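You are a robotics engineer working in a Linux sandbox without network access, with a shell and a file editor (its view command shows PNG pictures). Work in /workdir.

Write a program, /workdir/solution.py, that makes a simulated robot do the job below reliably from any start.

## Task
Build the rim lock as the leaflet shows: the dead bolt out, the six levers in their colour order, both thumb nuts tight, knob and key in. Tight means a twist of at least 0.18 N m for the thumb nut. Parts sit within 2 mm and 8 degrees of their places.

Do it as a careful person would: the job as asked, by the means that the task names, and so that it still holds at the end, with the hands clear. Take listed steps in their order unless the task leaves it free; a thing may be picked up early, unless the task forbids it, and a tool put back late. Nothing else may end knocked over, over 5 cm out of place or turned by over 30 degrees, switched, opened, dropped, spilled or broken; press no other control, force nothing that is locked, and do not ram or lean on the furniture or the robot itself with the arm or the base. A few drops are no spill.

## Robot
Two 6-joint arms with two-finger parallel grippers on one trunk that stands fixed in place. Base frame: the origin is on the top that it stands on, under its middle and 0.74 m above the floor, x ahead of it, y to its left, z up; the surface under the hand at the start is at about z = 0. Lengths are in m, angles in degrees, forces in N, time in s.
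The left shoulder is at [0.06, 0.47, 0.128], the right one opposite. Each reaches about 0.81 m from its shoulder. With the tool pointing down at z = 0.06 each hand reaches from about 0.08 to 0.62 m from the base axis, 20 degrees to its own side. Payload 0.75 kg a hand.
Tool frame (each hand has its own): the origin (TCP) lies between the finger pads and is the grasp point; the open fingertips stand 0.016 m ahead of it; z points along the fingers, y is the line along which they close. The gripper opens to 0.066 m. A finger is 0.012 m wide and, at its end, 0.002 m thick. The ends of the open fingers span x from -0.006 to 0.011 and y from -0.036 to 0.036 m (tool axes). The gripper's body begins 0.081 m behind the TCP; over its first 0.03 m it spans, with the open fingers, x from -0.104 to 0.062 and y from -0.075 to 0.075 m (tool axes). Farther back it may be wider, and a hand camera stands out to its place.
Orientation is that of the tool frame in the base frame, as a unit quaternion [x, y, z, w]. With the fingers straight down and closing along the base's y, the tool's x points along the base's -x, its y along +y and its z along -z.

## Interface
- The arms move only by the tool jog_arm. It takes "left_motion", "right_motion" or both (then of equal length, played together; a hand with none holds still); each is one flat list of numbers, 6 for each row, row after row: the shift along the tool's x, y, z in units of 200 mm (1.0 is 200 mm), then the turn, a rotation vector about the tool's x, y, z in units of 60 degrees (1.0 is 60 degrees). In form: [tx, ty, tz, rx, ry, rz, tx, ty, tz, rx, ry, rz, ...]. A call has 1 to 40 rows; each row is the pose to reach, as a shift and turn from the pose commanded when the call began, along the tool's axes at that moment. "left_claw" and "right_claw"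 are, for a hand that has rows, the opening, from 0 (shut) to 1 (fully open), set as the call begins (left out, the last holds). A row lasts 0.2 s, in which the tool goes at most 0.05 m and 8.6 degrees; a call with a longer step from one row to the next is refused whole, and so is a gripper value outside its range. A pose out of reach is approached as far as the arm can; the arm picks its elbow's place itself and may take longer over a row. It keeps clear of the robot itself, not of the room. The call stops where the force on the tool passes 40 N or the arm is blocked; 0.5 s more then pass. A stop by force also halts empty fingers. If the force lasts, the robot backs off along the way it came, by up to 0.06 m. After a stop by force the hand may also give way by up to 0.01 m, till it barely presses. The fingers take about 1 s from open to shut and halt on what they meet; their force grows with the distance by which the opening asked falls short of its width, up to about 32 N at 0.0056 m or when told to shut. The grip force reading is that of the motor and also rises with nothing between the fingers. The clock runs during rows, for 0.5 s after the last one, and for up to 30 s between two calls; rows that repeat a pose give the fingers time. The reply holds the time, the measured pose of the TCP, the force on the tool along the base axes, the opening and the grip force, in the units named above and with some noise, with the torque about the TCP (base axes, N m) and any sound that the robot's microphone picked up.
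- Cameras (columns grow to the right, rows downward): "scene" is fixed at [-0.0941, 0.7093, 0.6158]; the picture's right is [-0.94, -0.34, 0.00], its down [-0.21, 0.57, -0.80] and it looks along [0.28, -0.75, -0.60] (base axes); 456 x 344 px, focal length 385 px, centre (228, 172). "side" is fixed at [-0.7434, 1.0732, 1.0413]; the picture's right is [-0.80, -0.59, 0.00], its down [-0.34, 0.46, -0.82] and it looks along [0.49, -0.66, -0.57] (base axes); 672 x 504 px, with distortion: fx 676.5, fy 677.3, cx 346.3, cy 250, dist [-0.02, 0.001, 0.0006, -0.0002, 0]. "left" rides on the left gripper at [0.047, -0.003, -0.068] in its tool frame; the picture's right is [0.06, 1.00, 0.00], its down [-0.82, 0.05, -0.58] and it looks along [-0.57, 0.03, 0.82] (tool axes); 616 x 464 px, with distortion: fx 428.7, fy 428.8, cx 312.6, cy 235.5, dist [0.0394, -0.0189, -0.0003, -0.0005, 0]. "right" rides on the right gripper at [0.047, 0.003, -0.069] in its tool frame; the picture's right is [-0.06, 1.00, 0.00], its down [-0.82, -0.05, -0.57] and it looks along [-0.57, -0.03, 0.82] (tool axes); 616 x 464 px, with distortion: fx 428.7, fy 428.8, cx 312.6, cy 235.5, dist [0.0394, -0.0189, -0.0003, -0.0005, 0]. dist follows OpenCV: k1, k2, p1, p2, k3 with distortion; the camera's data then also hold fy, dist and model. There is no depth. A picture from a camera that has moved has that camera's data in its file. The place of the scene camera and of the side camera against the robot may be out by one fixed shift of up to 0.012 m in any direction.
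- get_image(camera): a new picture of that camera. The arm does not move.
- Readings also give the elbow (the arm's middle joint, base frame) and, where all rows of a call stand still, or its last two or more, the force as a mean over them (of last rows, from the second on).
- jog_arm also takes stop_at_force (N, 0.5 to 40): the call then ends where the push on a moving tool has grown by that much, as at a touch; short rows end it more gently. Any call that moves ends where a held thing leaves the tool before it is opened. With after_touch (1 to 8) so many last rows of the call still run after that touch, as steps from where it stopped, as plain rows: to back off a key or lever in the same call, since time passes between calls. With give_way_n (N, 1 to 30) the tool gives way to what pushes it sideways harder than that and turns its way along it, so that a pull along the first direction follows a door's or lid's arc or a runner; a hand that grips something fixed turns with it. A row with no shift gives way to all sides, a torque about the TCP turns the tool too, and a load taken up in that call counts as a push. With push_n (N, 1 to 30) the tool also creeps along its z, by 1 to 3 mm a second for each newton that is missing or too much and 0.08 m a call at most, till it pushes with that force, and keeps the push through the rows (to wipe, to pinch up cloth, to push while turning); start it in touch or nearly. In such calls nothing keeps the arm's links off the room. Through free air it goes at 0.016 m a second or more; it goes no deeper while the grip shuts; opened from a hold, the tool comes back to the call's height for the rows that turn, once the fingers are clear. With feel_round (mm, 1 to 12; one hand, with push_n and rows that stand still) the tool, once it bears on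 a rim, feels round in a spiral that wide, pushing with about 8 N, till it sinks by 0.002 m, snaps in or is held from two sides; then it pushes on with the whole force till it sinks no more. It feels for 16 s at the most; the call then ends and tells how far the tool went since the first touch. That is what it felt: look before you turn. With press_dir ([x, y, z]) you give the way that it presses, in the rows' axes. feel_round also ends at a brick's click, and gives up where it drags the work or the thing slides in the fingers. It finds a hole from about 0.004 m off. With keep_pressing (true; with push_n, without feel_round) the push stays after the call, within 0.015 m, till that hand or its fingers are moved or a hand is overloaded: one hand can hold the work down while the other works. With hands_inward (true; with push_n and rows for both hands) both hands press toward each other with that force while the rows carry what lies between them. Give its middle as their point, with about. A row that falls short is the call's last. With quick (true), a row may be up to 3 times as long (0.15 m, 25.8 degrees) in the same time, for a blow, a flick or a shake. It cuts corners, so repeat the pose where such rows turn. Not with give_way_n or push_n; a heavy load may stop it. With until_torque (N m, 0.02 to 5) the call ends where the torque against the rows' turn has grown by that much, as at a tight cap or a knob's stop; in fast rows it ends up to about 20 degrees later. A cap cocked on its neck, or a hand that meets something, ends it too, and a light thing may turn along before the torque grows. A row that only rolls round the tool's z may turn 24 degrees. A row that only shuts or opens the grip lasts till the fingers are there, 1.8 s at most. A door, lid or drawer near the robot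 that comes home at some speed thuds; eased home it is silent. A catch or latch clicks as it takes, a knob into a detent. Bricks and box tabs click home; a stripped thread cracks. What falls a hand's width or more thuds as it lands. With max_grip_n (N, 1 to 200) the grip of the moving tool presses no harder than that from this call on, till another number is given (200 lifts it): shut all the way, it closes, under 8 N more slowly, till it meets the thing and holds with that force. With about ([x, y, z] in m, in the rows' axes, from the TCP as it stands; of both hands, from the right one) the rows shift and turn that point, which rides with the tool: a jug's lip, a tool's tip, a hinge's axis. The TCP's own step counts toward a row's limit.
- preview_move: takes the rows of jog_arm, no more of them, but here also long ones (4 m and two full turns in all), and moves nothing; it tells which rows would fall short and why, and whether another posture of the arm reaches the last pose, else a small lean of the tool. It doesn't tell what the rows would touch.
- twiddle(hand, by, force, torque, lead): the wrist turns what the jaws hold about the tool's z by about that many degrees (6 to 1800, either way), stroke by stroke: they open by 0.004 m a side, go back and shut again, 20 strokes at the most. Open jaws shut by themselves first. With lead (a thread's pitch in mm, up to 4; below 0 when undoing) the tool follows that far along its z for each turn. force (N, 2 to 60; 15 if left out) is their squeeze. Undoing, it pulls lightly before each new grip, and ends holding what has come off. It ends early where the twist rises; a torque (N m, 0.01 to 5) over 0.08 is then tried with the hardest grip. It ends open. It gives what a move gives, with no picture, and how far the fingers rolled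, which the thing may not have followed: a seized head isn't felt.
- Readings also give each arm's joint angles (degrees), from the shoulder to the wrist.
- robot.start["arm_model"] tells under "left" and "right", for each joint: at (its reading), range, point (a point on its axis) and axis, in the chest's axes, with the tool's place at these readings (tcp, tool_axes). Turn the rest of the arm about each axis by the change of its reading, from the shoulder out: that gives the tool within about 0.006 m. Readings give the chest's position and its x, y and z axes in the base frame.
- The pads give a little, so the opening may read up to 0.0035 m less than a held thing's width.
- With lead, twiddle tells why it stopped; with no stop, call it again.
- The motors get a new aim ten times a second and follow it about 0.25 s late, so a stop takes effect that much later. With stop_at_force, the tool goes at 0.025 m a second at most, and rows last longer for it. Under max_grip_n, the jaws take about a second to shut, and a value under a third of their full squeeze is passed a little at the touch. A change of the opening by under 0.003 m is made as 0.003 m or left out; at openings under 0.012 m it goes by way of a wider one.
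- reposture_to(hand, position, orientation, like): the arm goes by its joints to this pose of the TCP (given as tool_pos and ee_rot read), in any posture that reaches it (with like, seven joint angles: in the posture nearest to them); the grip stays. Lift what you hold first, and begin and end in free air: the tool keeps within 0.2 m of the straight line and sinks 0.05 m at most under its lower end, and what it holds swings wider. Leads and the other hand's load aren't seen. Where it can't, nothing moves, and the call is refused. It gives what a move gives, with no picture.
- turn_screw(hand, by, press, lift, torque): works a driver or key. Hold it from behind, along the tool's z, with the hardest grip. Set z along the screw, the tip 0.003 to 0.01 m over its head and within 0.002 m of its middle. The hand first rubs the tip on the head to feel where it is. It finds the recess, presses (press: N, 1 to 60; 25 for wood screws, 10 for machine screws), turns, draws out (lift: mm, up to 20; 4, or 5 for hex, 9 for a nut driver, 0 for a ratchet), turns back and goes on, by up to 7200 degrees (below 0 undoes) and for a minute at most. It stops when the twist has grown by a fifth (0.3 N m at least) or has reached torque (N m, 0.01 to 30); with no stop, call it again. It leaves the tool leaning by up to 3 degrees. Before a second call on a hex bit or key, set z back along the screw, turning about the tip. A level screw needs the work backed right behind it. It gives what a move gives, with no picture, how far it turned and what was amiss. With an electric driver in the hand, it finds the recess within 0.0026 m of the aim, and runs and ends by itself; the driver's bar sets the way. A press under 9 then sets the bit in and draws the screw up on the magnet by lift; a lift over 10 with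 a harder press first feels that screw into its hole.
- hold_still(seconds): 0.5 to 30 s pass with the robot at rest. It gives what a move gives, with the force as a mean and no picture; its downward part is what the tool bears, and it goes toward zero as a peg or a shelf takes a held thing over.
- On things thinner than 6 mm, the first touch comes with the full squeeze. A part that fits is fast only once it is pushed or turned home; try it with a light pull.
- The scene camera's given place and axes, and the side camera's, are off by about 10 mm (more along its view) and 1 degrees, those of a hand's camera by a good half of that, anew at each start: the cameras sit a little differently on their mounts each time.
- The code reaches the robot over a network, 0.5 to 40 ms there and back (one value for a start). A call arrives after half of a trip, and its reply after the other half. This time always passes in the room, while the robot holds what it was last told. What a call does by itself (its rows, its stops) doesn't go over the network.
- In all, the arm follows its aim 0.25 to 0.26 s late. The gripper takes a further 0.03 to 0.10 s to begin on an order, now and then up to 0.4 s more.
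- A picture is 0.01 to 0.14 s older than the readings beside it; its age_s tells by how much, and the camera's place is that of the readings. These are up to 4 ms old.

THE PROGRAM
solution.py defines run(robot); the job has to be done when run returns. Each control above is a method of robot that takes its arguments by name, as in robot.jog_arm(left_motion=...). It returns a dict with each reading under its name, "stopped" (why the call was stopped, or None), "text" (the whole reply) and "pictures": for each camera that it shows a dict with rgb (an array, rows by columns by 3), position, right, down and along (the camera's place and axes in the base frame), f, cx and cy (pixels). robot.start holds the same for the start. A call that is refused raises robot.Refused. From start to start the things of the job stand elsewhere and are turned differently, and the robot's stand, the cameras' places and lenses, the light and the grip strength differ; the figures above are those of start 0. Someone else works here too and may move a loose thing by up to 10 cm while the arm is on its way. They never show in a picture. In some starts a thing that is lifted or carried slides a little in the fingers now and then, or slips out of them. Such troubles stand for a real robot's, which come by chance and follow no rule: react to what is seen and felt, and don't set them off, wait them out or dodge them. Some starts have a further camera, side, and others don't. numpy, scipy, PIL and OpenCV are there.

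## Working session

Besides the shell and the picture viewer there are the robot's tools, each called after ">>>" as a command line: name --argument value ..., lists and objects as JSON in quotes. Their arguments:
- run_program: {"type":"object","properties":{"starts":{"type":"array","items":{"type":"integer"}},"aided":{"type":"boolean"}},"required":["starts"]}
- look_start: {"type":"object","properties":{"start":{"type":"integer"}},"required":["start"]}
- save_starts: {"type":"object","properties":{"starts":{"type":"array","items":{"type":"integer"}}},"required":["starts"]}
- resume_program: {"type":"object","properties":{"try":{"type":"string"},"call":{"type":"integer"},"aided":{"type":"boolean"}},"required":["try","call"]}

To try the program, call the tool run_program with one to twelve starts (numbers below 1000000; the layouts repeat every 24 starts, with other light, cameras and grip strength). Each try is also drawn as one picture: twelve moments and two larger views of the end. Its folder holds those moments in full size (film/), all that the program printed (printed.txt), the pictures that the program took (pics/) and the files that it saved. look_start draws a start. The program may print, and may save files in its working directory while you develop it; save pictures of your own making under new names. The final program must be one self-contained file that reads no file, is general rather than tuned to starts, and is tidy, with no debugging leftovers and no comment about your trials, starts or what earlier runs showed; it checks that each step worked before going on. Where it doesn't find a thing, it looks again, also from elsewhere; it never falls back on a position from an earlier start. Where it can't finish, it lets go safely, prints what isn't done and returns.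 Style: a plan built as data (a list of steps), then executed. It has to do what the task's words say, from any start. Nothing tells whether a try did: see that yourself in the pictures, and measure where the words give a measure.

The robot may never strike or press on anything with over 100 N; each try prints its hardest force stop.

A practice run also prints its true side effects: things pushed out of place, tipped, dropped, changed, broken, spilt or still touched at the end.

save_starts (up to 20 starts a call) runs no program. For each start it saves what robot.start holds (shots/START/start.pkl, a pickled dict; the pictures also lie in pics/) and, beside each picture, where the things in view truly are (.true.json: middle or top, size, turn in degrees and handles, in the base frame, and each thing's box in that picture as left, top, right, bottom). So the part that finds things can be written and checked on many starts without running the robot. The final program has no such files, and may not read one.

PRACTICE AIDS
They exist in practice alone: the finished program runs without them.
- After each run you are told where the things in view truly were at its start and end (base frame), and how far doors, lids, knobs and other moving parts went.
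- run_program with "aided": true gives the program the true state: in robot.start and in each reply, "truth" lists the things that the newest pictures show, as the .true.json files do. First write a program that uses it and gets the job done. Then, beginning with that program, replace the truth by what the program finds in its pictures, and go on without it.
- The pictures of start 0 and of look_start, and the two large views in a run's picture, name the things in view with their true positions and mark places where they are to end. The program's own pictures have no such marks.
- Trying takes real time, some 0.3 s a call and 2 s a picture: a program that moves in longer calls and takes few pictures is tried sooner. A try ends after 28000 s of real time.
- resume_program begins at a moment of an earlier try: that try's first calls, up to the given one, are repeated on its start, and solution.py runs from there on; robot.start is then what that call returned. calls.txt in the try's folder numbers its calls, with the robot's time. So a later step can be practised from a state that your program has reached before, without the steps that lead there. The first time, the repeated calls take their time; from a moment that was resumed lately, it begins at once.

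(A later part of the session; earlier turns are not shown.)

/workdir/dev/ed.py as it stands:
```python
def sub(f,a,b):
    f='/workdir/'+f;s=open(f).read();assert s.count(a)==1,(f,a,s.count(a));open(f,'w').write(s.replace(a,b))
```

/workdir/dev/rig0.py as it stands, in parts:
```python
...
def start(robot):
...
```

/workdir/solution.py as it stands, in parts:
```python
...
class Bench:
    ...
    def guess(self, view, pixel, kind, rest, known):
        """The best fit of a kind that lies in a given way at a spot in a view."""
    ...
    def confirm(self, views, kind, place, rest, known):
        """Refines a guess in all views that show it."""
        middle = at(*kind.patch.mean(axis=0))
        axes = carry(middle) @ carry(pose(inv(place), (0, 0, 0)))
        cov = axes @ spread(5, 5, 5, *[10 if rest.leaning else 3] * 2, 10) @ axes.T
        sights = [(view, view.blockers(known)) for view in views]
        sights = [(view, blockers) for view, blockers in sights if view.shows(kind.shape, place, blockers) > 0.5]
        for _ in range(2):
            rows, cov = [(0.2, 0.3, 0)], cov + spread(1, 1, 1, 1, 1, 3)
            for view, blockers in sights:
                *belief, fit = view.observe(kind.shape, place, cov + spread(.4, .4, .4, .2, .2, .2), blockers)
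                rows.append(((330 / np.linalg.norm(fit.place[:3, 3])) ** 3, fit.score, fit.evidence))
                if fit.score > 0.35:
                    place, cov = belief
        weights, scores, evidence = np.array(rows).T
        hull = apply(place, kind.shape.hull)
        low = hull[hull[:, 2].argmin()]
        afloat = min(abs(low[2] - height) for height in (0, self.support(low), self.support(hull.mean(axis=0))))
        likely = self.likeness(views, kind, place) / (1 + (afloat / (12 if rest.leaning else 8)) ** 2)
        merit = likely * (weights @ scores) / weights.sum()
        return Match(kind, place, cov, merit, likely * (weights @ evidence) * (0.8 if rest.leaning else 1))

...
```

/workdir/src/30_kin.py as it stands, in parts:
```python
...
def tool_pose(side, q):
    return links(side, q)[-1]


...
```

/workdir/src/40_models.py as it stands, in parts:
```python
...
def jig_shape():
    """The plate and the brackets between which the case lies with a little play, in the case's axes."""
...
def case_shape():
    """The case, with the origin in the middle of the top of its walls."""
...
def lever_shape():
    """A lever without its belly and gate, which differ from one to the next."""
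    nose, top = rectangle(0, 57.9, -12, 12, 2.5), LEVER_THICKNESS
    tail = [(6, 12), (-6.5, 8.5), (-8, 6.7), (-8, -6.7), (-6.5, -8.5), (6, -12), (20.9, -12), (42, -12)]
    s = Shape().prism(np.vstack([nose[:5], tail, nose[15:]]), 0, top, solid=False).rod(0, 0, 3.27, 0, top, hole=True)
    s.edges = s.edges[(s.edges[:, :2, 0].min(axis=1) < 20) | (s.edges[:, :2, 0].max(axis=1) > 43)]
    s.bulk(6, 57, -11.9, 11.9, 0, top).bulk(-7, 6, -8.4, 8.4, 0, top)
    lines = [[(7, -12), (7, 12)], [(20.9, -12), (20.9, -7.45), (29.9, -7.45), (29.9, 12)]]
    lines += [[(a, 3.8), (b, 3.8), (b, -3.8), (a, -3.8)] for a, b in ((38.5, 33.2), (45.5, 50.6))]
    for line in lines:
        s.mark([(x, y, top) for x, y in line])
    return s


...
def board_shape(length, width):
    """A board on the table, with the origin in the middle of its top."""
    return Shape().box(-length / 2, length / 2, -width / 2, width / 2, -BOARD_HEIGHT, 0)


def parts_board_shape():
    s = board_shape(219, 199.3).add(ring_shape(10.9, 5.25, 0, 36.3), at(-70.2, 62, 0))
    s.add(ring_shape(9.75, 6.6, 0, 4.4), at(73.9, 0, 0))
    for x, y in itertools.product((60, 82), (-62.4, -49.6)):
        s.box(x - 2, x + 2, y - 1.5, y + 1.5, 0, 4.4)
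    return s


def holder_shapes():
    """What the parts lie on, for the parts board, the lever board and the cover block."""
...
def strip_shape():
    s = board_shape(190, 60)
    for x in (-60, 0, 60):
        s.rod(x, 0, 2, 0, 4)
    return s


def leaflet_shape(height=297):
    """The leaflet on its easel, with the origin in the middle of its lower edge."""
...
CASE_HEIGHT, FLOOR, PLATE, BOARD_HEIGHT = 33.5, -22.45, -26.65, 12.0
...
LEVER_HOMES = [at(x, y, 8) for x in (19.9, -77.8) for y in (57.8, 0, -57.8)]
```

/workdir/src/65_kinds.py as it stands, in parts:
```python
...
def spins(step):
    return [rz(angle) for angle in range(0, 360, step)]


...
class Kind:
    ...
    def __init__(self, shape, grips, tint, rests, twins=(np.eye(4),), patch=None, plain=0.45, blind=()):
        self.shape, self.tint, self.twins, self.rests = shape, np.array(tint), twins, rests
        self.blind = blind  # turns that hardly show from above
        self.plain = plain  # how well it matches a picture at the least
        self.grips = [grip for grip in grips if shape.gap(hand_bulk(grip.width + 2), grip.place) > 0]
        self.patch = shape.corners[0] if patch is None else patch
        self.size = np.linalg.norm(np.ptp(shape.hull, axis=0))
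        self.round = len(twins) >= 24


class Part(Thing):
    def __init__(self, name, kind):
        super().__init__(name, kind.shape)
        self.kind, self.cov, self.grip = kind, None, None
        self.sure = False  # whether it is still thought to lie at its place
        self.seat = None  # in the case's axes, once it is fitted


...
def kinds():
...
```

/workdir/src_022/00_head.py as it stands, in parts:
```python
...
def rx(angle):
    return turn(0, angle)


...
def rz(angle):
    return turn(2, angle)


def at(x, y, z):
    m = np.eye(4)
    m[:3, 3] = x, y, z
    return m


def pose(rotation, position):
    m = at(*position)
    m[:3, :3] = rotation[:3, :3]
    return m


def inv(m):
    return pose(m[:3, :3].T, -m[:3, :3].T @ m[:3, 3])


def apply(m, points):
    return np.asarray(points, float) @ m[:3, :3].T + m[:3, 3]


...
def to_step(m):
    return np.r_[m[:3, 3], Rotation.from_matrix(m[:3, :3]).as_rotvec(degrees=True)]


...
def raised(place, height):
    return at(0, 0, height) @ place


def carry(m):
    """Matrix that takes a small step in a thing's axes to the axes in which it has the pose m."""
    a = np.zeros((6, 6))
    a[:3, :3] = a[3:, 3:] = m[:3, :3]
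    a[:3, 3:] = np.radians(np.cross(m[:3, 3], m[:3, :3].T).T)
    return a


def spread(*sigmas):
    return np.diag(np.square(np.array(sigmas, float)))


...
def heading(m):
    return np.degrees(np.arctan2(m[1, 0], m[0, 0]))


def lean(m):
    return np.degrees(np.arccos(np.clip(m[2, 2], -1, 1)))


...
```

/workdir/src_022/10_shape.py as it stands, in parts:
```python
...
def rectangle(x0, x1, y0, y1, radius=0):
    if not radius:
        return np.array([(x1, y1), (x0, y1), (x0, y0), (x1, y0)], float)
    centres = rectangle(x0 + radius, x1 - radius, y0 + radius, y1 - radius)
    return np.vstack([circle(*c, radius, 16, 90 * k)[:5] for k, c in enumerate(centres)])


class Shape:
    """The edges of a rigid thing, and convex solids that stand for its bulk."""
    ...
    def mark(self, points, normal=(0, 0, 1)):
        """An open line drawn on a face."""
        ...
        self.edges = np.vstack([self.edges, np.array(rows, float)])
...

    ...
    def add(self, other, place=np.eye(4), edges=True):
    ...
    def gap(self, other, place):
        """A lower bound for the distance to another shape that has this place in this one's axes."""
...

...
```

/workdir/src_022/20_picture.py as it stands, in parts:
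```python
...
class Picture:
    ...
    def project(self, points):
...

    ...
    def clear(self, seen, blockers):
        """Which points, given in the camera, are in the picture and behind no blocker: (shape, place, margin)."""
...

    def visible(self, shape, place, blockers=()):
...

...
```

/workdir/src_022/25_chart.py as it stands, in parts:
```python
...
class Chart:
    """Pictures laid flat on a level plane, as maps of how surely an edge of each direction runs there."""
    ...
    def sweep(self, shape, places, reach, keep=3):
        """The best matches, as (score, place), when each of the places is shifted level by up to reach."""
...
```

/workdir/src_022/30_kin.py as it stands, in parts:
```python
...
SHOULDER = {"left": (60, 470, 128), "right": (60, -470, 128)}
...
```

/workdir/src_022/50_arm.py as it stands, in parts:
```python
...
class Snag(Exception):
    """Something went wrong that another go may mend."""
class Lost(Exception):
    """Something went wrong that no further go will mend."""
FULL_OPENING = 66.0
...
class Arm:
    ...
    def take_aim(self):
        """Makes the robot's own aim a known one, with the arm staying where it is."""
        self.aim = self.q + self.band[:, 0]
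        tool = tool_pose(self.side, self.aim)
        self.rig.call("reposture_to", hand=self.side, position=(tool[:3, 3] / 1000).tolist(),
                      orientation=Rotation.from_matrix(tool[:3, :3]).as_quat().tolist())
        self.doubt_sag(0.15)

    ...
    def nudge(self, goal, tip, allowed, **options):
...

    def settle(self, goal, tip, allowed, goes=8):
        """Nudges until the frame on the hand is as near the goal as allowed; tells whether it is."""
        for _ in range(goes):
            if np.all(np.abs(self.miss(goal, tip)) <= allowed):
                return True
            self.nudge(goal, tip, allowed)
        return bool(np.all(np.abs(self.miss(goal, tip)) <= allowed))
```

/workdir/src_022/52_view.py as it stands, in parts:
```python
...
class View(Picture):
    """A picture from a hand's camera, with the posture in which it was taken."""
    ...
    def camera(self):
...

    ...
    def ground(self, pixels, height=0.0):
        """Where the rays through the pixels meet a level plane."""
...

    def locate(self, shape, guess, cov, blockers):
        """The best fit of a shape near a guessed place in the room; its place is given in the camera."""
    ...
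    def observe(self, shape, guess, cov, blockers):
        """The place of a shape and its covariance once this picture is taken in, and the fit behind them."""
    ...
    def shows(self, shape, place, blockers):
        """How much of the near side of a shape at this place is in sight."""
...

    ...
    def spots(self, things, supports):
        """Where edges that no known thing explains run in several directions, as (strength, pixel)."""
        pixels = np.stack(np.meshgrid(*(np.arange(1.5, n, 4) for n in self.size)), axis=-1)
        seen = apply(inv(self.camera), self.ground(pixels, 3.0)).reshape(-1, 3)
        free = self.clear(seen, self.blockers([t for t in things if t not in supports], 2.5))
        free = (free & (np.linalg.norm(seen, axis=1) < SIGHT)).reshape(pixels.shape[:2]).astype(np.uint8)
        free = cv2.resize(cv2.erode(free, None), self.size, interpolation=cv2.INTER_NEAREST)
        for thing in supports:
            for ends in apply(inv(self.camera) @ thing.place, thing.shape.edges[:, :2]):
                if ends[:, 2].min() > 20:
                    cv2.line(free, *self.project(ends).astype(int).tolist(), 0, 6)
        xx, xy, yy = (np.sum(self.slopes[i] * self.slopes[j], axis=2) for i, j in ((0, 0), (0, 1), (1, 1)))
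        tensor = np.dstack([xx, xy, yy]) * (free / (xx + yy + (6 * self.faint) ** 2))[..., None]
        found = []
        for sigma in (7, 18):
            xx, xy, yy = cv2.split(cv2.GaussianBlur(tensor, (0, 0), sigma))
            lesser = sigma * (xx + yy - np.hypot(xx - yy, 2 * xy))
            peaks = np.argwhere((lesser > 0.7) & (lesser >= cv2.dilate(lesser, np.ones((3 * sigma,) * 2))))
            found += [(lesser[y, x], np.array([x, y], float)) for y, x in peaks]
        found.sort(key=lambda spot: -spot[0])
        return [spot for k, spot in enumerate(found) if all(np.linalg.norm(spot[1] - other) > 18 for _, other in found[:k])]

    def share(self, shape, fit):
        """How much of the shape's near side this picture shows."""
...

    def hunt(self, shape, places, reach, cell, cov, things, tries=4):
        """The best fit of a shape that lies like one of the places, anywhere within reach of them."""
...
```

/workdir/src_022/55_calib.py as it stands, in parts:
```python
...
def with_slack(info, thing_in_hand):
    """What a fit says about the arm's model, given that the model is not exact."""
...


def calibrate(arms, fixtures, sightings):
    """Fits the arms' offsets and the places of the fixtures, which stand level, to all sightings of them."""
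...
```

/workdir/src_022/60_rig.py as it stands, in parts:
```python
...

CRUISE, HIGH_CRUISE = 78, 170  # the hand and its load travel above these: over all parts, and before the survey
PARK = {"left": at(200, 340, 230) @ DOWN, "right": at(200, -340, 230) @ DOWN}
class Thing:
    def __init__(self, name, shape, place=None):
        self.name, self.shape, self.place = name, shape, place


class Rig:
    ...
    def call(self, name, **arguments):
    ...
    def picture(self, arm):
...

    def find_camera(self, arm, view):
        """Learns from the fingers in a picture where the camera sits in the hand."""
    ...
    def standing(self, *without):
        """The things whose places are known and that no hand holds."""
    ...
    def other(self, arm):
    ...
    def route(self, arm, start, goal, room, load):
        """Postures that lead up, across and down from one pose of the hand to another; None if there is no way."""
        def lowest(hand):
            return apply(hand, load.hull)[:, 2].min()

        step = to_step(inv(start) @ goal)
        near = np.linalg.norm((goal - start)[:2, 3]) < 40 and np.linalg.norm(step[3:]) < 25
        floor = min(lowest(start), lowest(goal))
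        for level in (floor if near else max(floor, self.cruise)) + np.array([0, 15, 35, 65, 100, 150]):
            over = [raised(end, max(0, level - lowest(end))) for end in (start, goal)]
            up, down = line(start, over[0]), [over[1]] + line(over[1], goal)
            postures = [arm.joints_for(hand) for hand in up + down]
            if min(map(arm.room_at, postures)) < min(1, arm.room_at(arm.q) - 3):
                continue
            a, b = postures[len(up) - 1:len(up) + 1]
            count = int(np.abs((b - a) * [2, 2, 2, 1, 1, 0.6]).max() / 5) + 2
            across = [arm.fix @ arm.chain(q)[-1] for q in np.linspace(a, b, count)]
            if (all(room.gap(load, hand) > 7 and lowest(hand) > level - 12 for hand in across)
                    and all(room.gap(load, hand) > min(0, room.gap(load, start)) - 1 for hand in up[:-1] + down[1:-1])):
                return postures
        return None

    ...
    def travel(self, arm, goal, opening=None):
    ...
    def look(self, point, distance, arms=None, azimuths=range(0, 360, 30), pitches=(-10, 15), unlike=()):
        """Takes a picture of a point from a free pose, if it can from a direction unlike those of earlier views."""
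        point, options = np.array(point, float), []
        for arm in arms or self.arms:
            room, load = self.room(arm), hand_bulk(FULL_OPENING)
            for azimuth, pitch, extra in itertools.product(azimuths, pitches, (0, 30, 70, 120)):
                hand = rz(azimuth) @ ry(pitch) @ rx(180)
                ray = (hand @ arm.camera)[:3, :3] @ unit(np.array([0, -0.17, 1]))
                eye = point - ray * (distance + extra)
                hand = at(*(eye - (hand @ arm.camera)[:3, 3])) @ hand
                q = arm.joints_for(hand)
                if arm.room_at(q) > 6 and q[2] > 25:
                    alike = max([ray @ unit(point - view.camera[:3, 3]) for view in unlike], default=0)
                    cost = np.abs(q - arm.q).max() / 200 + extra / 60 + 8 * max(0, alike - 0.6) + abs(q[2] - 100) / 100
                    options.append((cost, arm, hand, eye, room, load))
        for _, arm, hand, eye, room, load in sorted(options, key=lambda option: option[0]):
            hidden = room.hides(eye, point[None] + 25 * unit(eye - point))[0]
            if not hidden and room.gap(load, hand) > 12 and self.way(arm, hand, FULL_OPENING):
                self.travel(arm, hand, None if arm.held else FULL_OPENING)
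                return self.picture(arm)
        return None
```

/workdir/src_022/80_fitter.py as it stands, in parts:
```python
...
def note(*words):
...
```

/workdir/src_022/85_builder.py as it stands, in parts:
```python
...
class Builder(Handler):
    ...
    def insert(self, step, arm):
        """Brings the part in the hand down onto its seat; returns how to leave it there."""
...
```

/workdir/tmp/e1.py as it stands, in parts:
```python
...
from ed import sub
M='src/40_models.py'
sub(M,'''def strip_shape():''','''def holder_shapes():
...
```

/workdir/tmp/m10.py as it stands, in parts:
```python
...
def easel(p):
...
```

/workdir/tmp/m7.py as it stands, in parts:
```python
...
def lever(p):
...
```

```bash
cd /workdir && cat > tmp/e2.py <<'E'
import sys;sys.path.insert(0,'dev')
from ed import sub
M='src/40_models.py'
sub(M,'''    lines = [[(7, -12), (7, 12)], [(20.9, -12), (20.9, -7.45), (29.9, -7.45), (29.9, 12)]]
    lines += [[(a, 3.8), (b, 3.8), (b, -3.8), (a, -3.8)] for a, b in ((38.5, 33.2), (45.5, 50.6))]
    for line in lines:
        s.mark([(x, y, top) for x, y in line])
    return s
''','''    cuts = [[(20.9, -12), (20.9, -7.45), (29.9, -7.45)]]
    cuts += [[(a, 3.8), (b, 3.8), (b, -3.8), (a, -3.8)] for a, b in ((38.5, 33.2), (45.5, 50.6))]
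    for cut in cuts:
        s.mark([(x, y, top) for x, y in cut]).mark([(x, y, 0) for x, y in cut], (0, 0, -1))
    return s.mark([(7, -12, top), (7, 12, top)]).mark([(29.9, -7.45, top), (29.9, 12, top)])
''')
sub('src/65_kinds.py','''        self.size = np.linalg.norm(np.ptp(shape.hull, axis=0))
''','''        self.size = np.linalg.norm(np.ptp(shape.hull, axis=0))
        self.middle = (shape.hull.min(axis=0) + shape.hull.max(axis=0)) / 2
''')
V='src/52_view.py'
sub(V,'''        """Where edges that no known thing explains run in several directions, as (strength, pixel)."""''',
'''        """Where unexplained edges run in several directions, on the table or the supports, as (strength, pixel)."""''')
sub(V,'''        for thing in supports:
            for ends in apply(inv(self.camera) @ thing.place, thing.shape.edges[:, :2]):
''','''        for thing in supports:
            place = inv(self.camera) @ thing.place
            edges = thing.shape.edges[np.unique(self.visible(thing.shape, place, self.blockers(supports))[0])]
            for ends in apply(place, edges[:, :2]):
''')
R='src/60_rig.py'
sub(R,'''CRUISE, HIGH_CRUISE = 78, 170  # the hand and its load travel above these: over all parts, and before the survey''',
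'''LOW_CRUISE, CRUISE, HIGH_CRUISE = 55, 78, 170  # heights of travel: of a load, over all parts, and before the survey''')
sub(R,'''        for level in (floor if near else max(floor, self.cruise)) + np.array([0, 15, 35, 65, 100, 150]):''',
'''        cruise = LOW_CRUISE if arm.held else self.cruise
        for level in (floor if near else max(floor, cruise)) + np.array([0, 15, 35, 65, 100, 150]):''')
sub(R,'''                self.travel(arm, hand, None if arm.held else FULL_OPENING)
                return self.picture(arm)
''','''                try:
                    self.travel(arm, hand, None if arm.held else FULL_OPENING)
                except Snag:
                    return None
                return self.picture(arm)
''')
sub(R,'''        self.name, self.shape, self.place = name, shape, place
''','''        self.name, self.shape, self.place = name, shape, place
        self.seat = None  # its place in the case's axes, once it belongs to the lock
''')
sub('src/65_kinds.py','''        self.seat = None  # in the case's axes, once it is fitted
''','')
A='src/50_arm.py'
sub(A,'''        self.aim = self.q + self.band[:, 0]
        tool = tool_pose(self.side, self.aim)
        self.rig.call("reposture_to", hand=self.side, position=(tool[:3, 3] / 1000).tolist(),
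                      orientation=Rotation.from_matrix(tool[:3, :3]).as_quat().tolist())
''','''        for _ in range(2):
            self.aim = self.q + self.band[:, 0]
            tool = tool_pose(self.side, self.aim)
            if not self.rig.call("reposture_to", hand=self.side, position=(tool[:3, 3] / 1000).tolist(),
                                 orientation=Rotation.from_matrix(tool[:3, :3]).as_quat().tolist())["stopped"]:
                break
''')
sub(A,'''    def settle(self, goal, tip, allowed, goes=8):''','''    def settle(self, goal, tip, allowed, goes=8, **options):''')
sub(A,'''            self.nudge(goal, tip, allowed)
''','''            self.nudge(goal, tip, allowed, **options)
''')
E
python3 tmp/e2.py
cat > src/70_bench.py <<'E'
# ---------------------------------------------------------------- the bench

SURVEY = [((170, 20), 90, -12, 310), ((170, 0), 0, 5, 290), ((170, 0), 190, 0, 300), ((340, 130), 150, -10, 320),
          ((370, 380), 120, -20, 330), ((260, 330), 160, -20, 330), ((220, 230), 80, -15, 320),
          ((40, 150), 30, -20, 330), ((70, 290), -20, -22, 330)]  # left hand: aim, azimuth, pitch, distance
CASE_VIEWS = [(90, 10, 220), (150, 0, 230), (130, -25, 200), (60, -20, 190), (30, -10, 230), (-30, 0, 250)]
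TABLE_GRID = [(x, y * (-1) ** k, 0) for k, x in enumerate((10, 150, 290, 420)) for y in range(-450, 451, 150)]
HOMES = {"dead bolt": at(-35.1, -56, 8), "latch": at(-34.2, 0, 8), "key": at(-5.2, 62, 0),
         "packing washer": at(61.8, 62, 8), "latch spring": at(71, -56, 4.5)}
AT_HOME = spread(1.5, 1.5, 0.5, 0.4, 0.4, 2)
CASE_STOREYS = 12, 24, 37  # heights at which a stray part may lie in or on the case
Match = collections.namedtuple("Match", "kind place cov merit evidence")


def level(place, height):
    return at(*place[:2, 3], height) @ rz(heading(place))


def covers(thing, point):
    """Whether a point is over a level thing."""
    return np.all(np.abs(apply(inv(thing.place), point)[:2]) < thing.shape.hull[:, :2].max(axis=0))


class Bench:
    """Finds out where things are, and keeps the arms calibrated against those that are fixed."""

    def __init__(self, rig, names):
        self.rig, self.sightings, self.grey, self.duds = rig, [], {}, []
        table = kinds()
        self.parts = [Part(name, table[name]) for name in names]
        self.case, self.easel = Thing("case", jig_shape().add(case_shape())), Thing("leaflet", leaflet_shape())
        self.jig, self.case.seat = Thing("jig", jig_shape()), np.eye(4)
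        self.boards = [Thing("parts board", parts_board_shape()), Thing("lever board", board_shape(218.7, 178.9)),
                       Thing("cover block", board_shape(150, 110)), Thing("peg strip", strip_shape())]
        self.holders = [Thing("holders", shape) for shape in holder_shapes()]
        rig.things += [self.case, self.jig, self.easel, *self.boards, *self.parts, *self.holders]

    def named(self, name):
        return [part for part in self.parts if part.name.endswith(name)]

    def lock(self):
        """The case and what has been fitted to it."""
        return [thing for thing in self.rig.things if thing.seat is not None]

    def survey(self):
        rig = self.rig
        for arm in rig.arms:
            rig.find_camera(arm, View(rig.robot.start["pictures"][arm.side], arm))
            arm.take_aim()
        views = self.find_fixtures()
        rig.cruise = CRUISE + 25
        for arm in rig.arms[::-1]:
            side = np.sign(SHOULDER[arm.side][1])
            for azimuth, pitch, distance in CASE_VIEWS:
                view = rig.look(self.case.place[:3, 3] - [0, 0, 12], distance, [arm], [azimuth * side], [pitch])
                if view:
                    self.sight(view, self.case, self.case.shape, spread(3, 3, 3, 1, 1, 1))
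                    views.append(view)
        self.jig.place, self.case.shape = self.case.place, case_shape()
        for holder, board in zip(self.holders, self.boards):
            holder.place = board.place
        self.house(views)
        self.search([part for part in self.parts if part.place is None], views)
        rig.cruise = CRUISE

    def sweep_room(self, shift=(0, 0)):
        views = []
        for arm in self.rig.arms:
            side = np.sign(SHOULDER[arm.side][1])
            views += [self.rig.look((x + shift[0], y * side + shift[1], 0), distance, [arm], [azimuth * side], [pitch])
                      for (x, y), azimuth, pitch, distance in SURVEY]
        return [view for view in views if view]

    def find_fixtures(self):
        """Looks round, from other places if need be, for the case and the boards; returns the views."""
        for shift in ((0, 0), (35, -40), (-25, 40)):
            views = self.sweep_room(shift)
            for view in views:
                self.rig.find_camera(view.arm, view)
            try:
                self.find_case(views)
                self.find_boards(views)
                return views
            except Snag as snag:
                print(f"survey: {snag}")
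                self.sightings, self.grey = [], {}
                for thing in (self.case, *self.boards):
                    thing.place = None
                for arm in self.rig.arms:
                    arm.offsets = np.zeros(15)
        raise Lost("the case and the boards were not found")

    def take_in(self, view, thing, fit, weight=1.0):
        in_hand = view.arm.camera @ fit.place
        self.sightings.append((view.arm, view.q, thing, in_hand, weight * with_slack(fit.info, in_hand)))
        calibrate(self.rig.arms, list({sighting[2]: 0 for sighting in self.sightings}), self.sightings)

    def sight(self, view, thing, shape, cov, weight=1.0):
        blockers = view.blockers(self.rig.standing(thing, *self.parts))
        if view.shows(shape, thing.place, blockers) > 0.3:
            fit = view.locate(shape, thing.place, cov, blockers)
            if fit.score > 0.45:
                self.take_in(view, thing, fit, weight)

    def find_case(self, views):
        shape = self.case.shape
        for view in views:
            if view.arm in self.grey:
                self.sight(view, self.case, shape, spread(8, 8, 8, 3, 3, 3))
                continue
            middle = view.ground(view.centre - [0, 70], CASE_HEIGHT)
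            fit = view.hunt(shape, [at(*middle) @ spin for spin in spins(6)], 100, 2.5, spread(10, 10, 10, 4, 4, 4),
                            self.rig.standing(self.case))
            if fit.score > 0.45 and view.share(shape, fit) > 0.5:
                self.grey[view.arm] = view.tint(apply(view.camera @ fit.place @ at(0, 0, FLOOR),
                                                      np.c_[rectangle(-40, 40, -25, 25), np.zeros(4)]))
                if self.case.place is None:
                    self.case.place = level(view.camera @ fit.place, CASE_HEIGHT)
                self.take_in(view, self.case, fit)
        if len(self.grey) < 2:
            raise Snag("the case was not seen by both hands")

    def find_board(self, chart, views, board, homes):
        """Finds a board by its outline, and tells which way round it lies by the parts that it carries."""
        load, places = Shape(), []
        for part, home in homes:
            load.add(part.shape, home)
        laden = Shape().add(board.shape).add(load)
        for _, place in chart.sweep(board.shape, [at(*chart.centre) @ spin for spin in spins(3)], 400, keep=1):
            if len(places) < 4 and all(np.linalg.norm((place - other)[:2, 3]) > 15 for other in places):
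                places += [place, place @ rz(180)]

        def merit(place):
            near = [(view, view.blockers(self.rig.standing(*self.parts))) for view in views]
            fits = [view.fit(laden, inv(view.camera) @ place, spread(3, 3, 2, .5, .5, 2), blockers, 9)
                    for view, blockers in near if view.shows(board.shape, place, blockers) > 0.3]
            return sum(fit.score * fit.count for fit in fits) / (1 + sum(fit.count for fit in fits))
        place = max(places, key=merit)
        if merit(place) < 0.3:
            raise Snag(f"the {board.name} was not found")
        board.place = place
        for view in views:
            # a board's edges are blunt, and say less than the parts on it
            self.sight(view, board, board.shape, spread(3, 3, 1, .3, .3, 1.5), weight=0.01)
            if homes:
                self.sight(view, board, load, spread(3, 3, 2, .5, .5, 1.5), weight=0.5)

    def find_boards(self, views):
        """The boards, and the leaflet, which faces the case."""
        chart = Chart(views, (180, 0, BOARD_HEIGHT), 520, 3, self.rig.standing(), bold=3)
        for board, homes in self.homes(self.named("lever")):
            self.find_board(chart, views, board, homes)
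        behind = level(self.case.place @ at(0, 250, 0), 0)
        chart = Chart(views, behind[:3, 3], 400, 3, self.rig.standing(), bold=3)
        self.easel.place = chart.sweep(leaflet_shape(10), [behind @ rz(a) for a in np.arange(-30, 30, 1.5)], 160)[0][1]

    def homes(self, levers):
        return zip(self.boards, [[(self.named(name)[0], home) for name, home in HOMES.items()],
                                 list(zip(levers, LEVER_HOMES)), [(self.named("cover")[0], at(0, 0, 10))], []])

    def house(self, views):
        """Puts down the parts that have a home as lying there; each is looked at again before it is taken."""
        for board, homes in self.homes(self.by_colour(views, self.named("lever"))):
            for part, home in homes:
                part.place, part.cov, part.sure = board.place @ home, AT_HOME, True

    def tint(self, views, kind, place):
        """The colour of a part's patch against that of the case, in each view that shows it."""
        patch = apply(place, kind.patch)
        return [view.tint(patch) - self.grey[view.arm] for view in views
                if view.clear(apply(inv(view.camera), patch), view.blockers([])).mean() > 0.7]

    def by_colour(self, views, levers):
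        """The levers in the order of their homes."""
        tints = np.array([np.mean(self.tint(views, levers[0].kind, self.boards[1].place @ home) or [np.zeros(3)], axis=0)
                          for home in LEVER_HOMES])
        return min(itertools.permutations(levers),
                   key=lambda order: np.sum((tints - [lever.kind.tint for lever in order]) ** 2))

    def likeness(self, views, kind, place):
        """How well the colour at a place fits a kind, from 0 to 1."""
        misses = [(tint - kind.tint) / (0.15, 0.3, 0.9) for tint in self.tint(views, kind, place)]
        return max([1 / (1 + 0.1 * (miss @ miss) ** 2) for miss in misses], default=0.5)

    def support(self, point):
        """The height of the table or the board under a point."""
        return BOARD_HEIGHT * any(covers(board, point) for board in self.boards)

    def bed(self, part):
        """Lets a part that seems to float or to be sunk a little rest on what is under it, level if it nearly is."""
        place, middle = part.place, at(*part.kind.middle)
        hull = apply(place, part.shape.hull)
        floor = self.support(hull.mean(axis=0))
        floor = min(0, floor, 1.7 * floor, key=lambda height: abs(hull[:, 2].min() - height))
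        if abs(hull[:, 2].min() - floor) < 3.5:
            if min(lean(place), 180 - lean(place)) < min(7, 250 / part.kind.size):
                place = at(*(place @ middle)[:3, 3]) @ rz(heading(place)) @ rx(180 * (lean(place) > 90)) @ inv(middle)
                part.cov = carry(middle) @ spread(1, 1, 0.5, 0.3, 0.3, 2) @ carry(middle).T
            place = raised(place, floor - apply(place, part.shape.hull)[:, 2].min())
        if part.kind.round:
            spin = rz(np.degrees(np.arctan2(place[2, 1], place[2, 0])))
            place, part.cov = place @ spin, carry(inv(spin)) @ part.cov @ carry(inv(spin)).T
        part.place = place

    def guesses(self, view, pixel, kind, rest, known):
        """The best fits of a kind that lies in a given way at a spot in a view, for each height that it may lie at."""
        turns = [turned @ at(*-kind.middle) for turned in rest.turns(kind.size)]
        heights = [-apply(turned, kind.shape.hull)[:, 2].min() for turned in turns]
        floors = [1.2 * self.support(view.ground(pixel, heights[0] + BOARD_HEIGHT))]
        floors += [z for z in CASE_STOREYS if covers(self.jig, view.ground(pixel, heights[0] + z))]
        for floor in floors:
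            places = [at(*view.ground(pixel, floor + height)) @ turned for turned, height in zip(turns, heights)]
            distance = np.linalg.norm(apply(places[0], kind.middle) - view.camera[:3, 3])
            yield view.hunt(kind.shape, places, 6 + 0.45 * kind.size, max(1.3 * distance / view.focal[0], kind.size / 70),
                            spread(3, 3, 3, 6, 6, 6), known, tries=2)

    def afloat(self, kind, place, known):
        """How far a part at this place would be from resting on anything."""
        hull = apply(place, kind.shape.hull)
        low = hull[hull[:, 2].argmin()]
        gaps = [abs(low[2] - height) for height in (0, self.support(low), self.support(hull.mean(axis=0)))]
        if low[2] > self.support(low) + 3:
            gaps += [max(0, thing.shape.gap(kind.shape, inv(thing.place) @ place)) for thing in known]
        return min(gaps)

    def confirm(self, views, kind, place, rest, known):
        """Refines a guess in all views that show it."""
        axes = carry(at(*kind.middle)) @ carry(pose(inv(place), (0, 0, 0)))
        cov = axes @ spread(5, 5, 5, *[10 if rest.leaning else 3] * 2, 10) @ axes.T
        sights = [(view, view.blockers(known)) for view in views]
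        sights = [(view, blockers) for view, blockers in sights if view.shows(kind.shape, place, blockers) > 0.5]
        for _ in range(2):
            rows, cov = [(0.2, 0.3, 0)], cov + spread(1, 1, 1, 1, 1, 3)
            for view, blockers in sights:
                *belief, fit = view.observe(kind.shape, place, cov + spread(.4, .4, .4, .2, .2, .2), blockers)
                rows.append(((330 / np.linalg.norm(fit.place[:3, 3])) ** 3, fit.score, fit.evidence))
                if fit.score > 0.35:
                    place, cov = belief
        weights, scores, evidence = np.array(rows).T
        likely = self.likeness(views, kind, place) / (1 + (self.afloat(kind, place, known) / (12 if rest.leaning else 8)) ** 2)
        merit = likely * (weights @ scores) / weights.sum()
        return Match(kind, place, cov, merit, likely * (weights @ evidence) * (0.8 if rest.leaning else 1))

    def identify(self, views, view, pixel, kind, known):
        """The best match for a kind at a spot in one of the views, or None; it leans only if nothing else fits well."""
        found = []
        for leans in (False, True):
            for rest in (rest for rest in kind.rests if rest.leaning == leans):
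                for fit in self.guesses(view, pixel, kind, rest, known):
                    likeness = self.likeness([view], kind, view.camera @ fit.place)
                    found.append((fit.evidence * likeness, fit.score * likeness, view.camera @ fit.place, rest))
            if not 0.15 < max(merit for _, merit, _, _ in found) < 0.75:
                break
        found = sorted([guess for guess in found if guess[1] > 0.2], key=lambda guess: -guess[0])
        views = sorted(views, key=lambda other: other is not view)
        matches = [self.confirm(views, kind, place, rest, known)
                   for evidence, _, place, rest in found[:6] if evidence > 0.6 * found[0][0]]
        return max(matches, key=lambda match: match.evidence, default=None)

    def search(self, parts, views, hint=None):
        """Finds these parts among the spots that nothing known explains; those that are not found lose their places."""
        known, matches = self.rig.standing(*parts), []
        supports = self.boards + self.holders + ([] if hint is None else [self.jig] + self.lock())
        spots = [(*spot, view) for view in views for spot in view.spots(known, supports)]
        if hint is not None:
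            spots = [(strength / (60 + np.linalg.norm(view.ground(pixel, hint[2]) - hint)), pixel, view)
                     for strength, pixel, view in spots]
            spots += [(np.inf, view.project(apply(inv(view.camera), hint)), view) for view in views]
        for _, pixel, view in sorted(spots, key=lambda spot: -spot[0])[:30 if hint is None else 12]:
            sure = [part for part, match in self.assign(parts, matches).items() if match.merit > part.kind.plain + 0.1]
            if view.clear(apply(inv(view.camera), view.ground(pixel[None])), view.blockers(sure, 8)[1:])[0]:
                kinds_left = {part.kind: 0 for part in parts if part not in sure}
                matches += filter(None, [self.identify(views, view, pixel, kind, known + sure) for kind in kinds_left])
        return self.assign(parts, matches)

    def assign(self, parts, matches):
        """Gives the parts the best matches that overlap neither each other nor a part of the same kind."""
        placed = {}
        for part in parts:
            part.place = None
        for match in sorted(matches, key=lambda match: -match.merit):
            wanted = [part for part in parts if part.kind is match.kind and part.place is None]
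            rivals = [part for part in self.parts if part in placed or part.kind is match.kind and part.place is not None]
            free = all(part.shape.gap(match.kind.shape, inv(part.place) @ match.place) > -3 for part in rivals)
            point = apply(match.place, match.kind.middle)
            dud = any(kind is match.kind and np.linalg.norm(point - spot) < 12 for kind, spot in self.duds)
            if match.merit > 0.3 and wanted and free and not dud:
                wanted[0].place, wanted[0].cov, placed[wanted[0]] = match.place, match.cov, match
        return placed

    def inspect(self, part):
        """Looks at a part from close by and from two sides; tells whether it is there."""
        point, views = apply(part.place, part.kind.middle), []
        for _ in range(3):
            views += filter(None, [self.rig.look(point, 130 + part.kind.size, unlike=views)])
            match = len(views) > 1 and self.search([part], views, point).get(part)
            note("inspect", part.name, len(views), match and match.merit, match and to_step(part.place))
            if match and match.merit > part.kind.plain:
                self.bed(part)
                return True
            if match:
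                point = apply(part.place, part.kind.middle)
        part.place = None
        return False

    def find(self, part):
        """Finds a part where it was last seen, else round about there, else on the case, else anywhere."""
        hints, self.duds = [] if part.place is None else [apply(part.place, part.kind.middle)], []
        if hints and self.inspect(part):
            return
        for hint in hints + [self.case.place[:3, 3] - (0, 0, 10), None, None]:
            views = []
            for point in [hint] * 3 if hint is not None else TABLE_GRID:
                views += filter(None, [self.rig.look(point, 250, unlike=() if hint is None else views)])
            for _ in range(3):
                self.search([other for other in self.parts if other.place is None], views, hint)
                if part.place is None:
                    break
                point = apply(part.place, part.kind.middle)
                if self.inspect(part):
                    return
                self.duds.append((part.kind, point))
        raise Lost(f"the {part.name} was not found")
E
```

```text
(no output)
```

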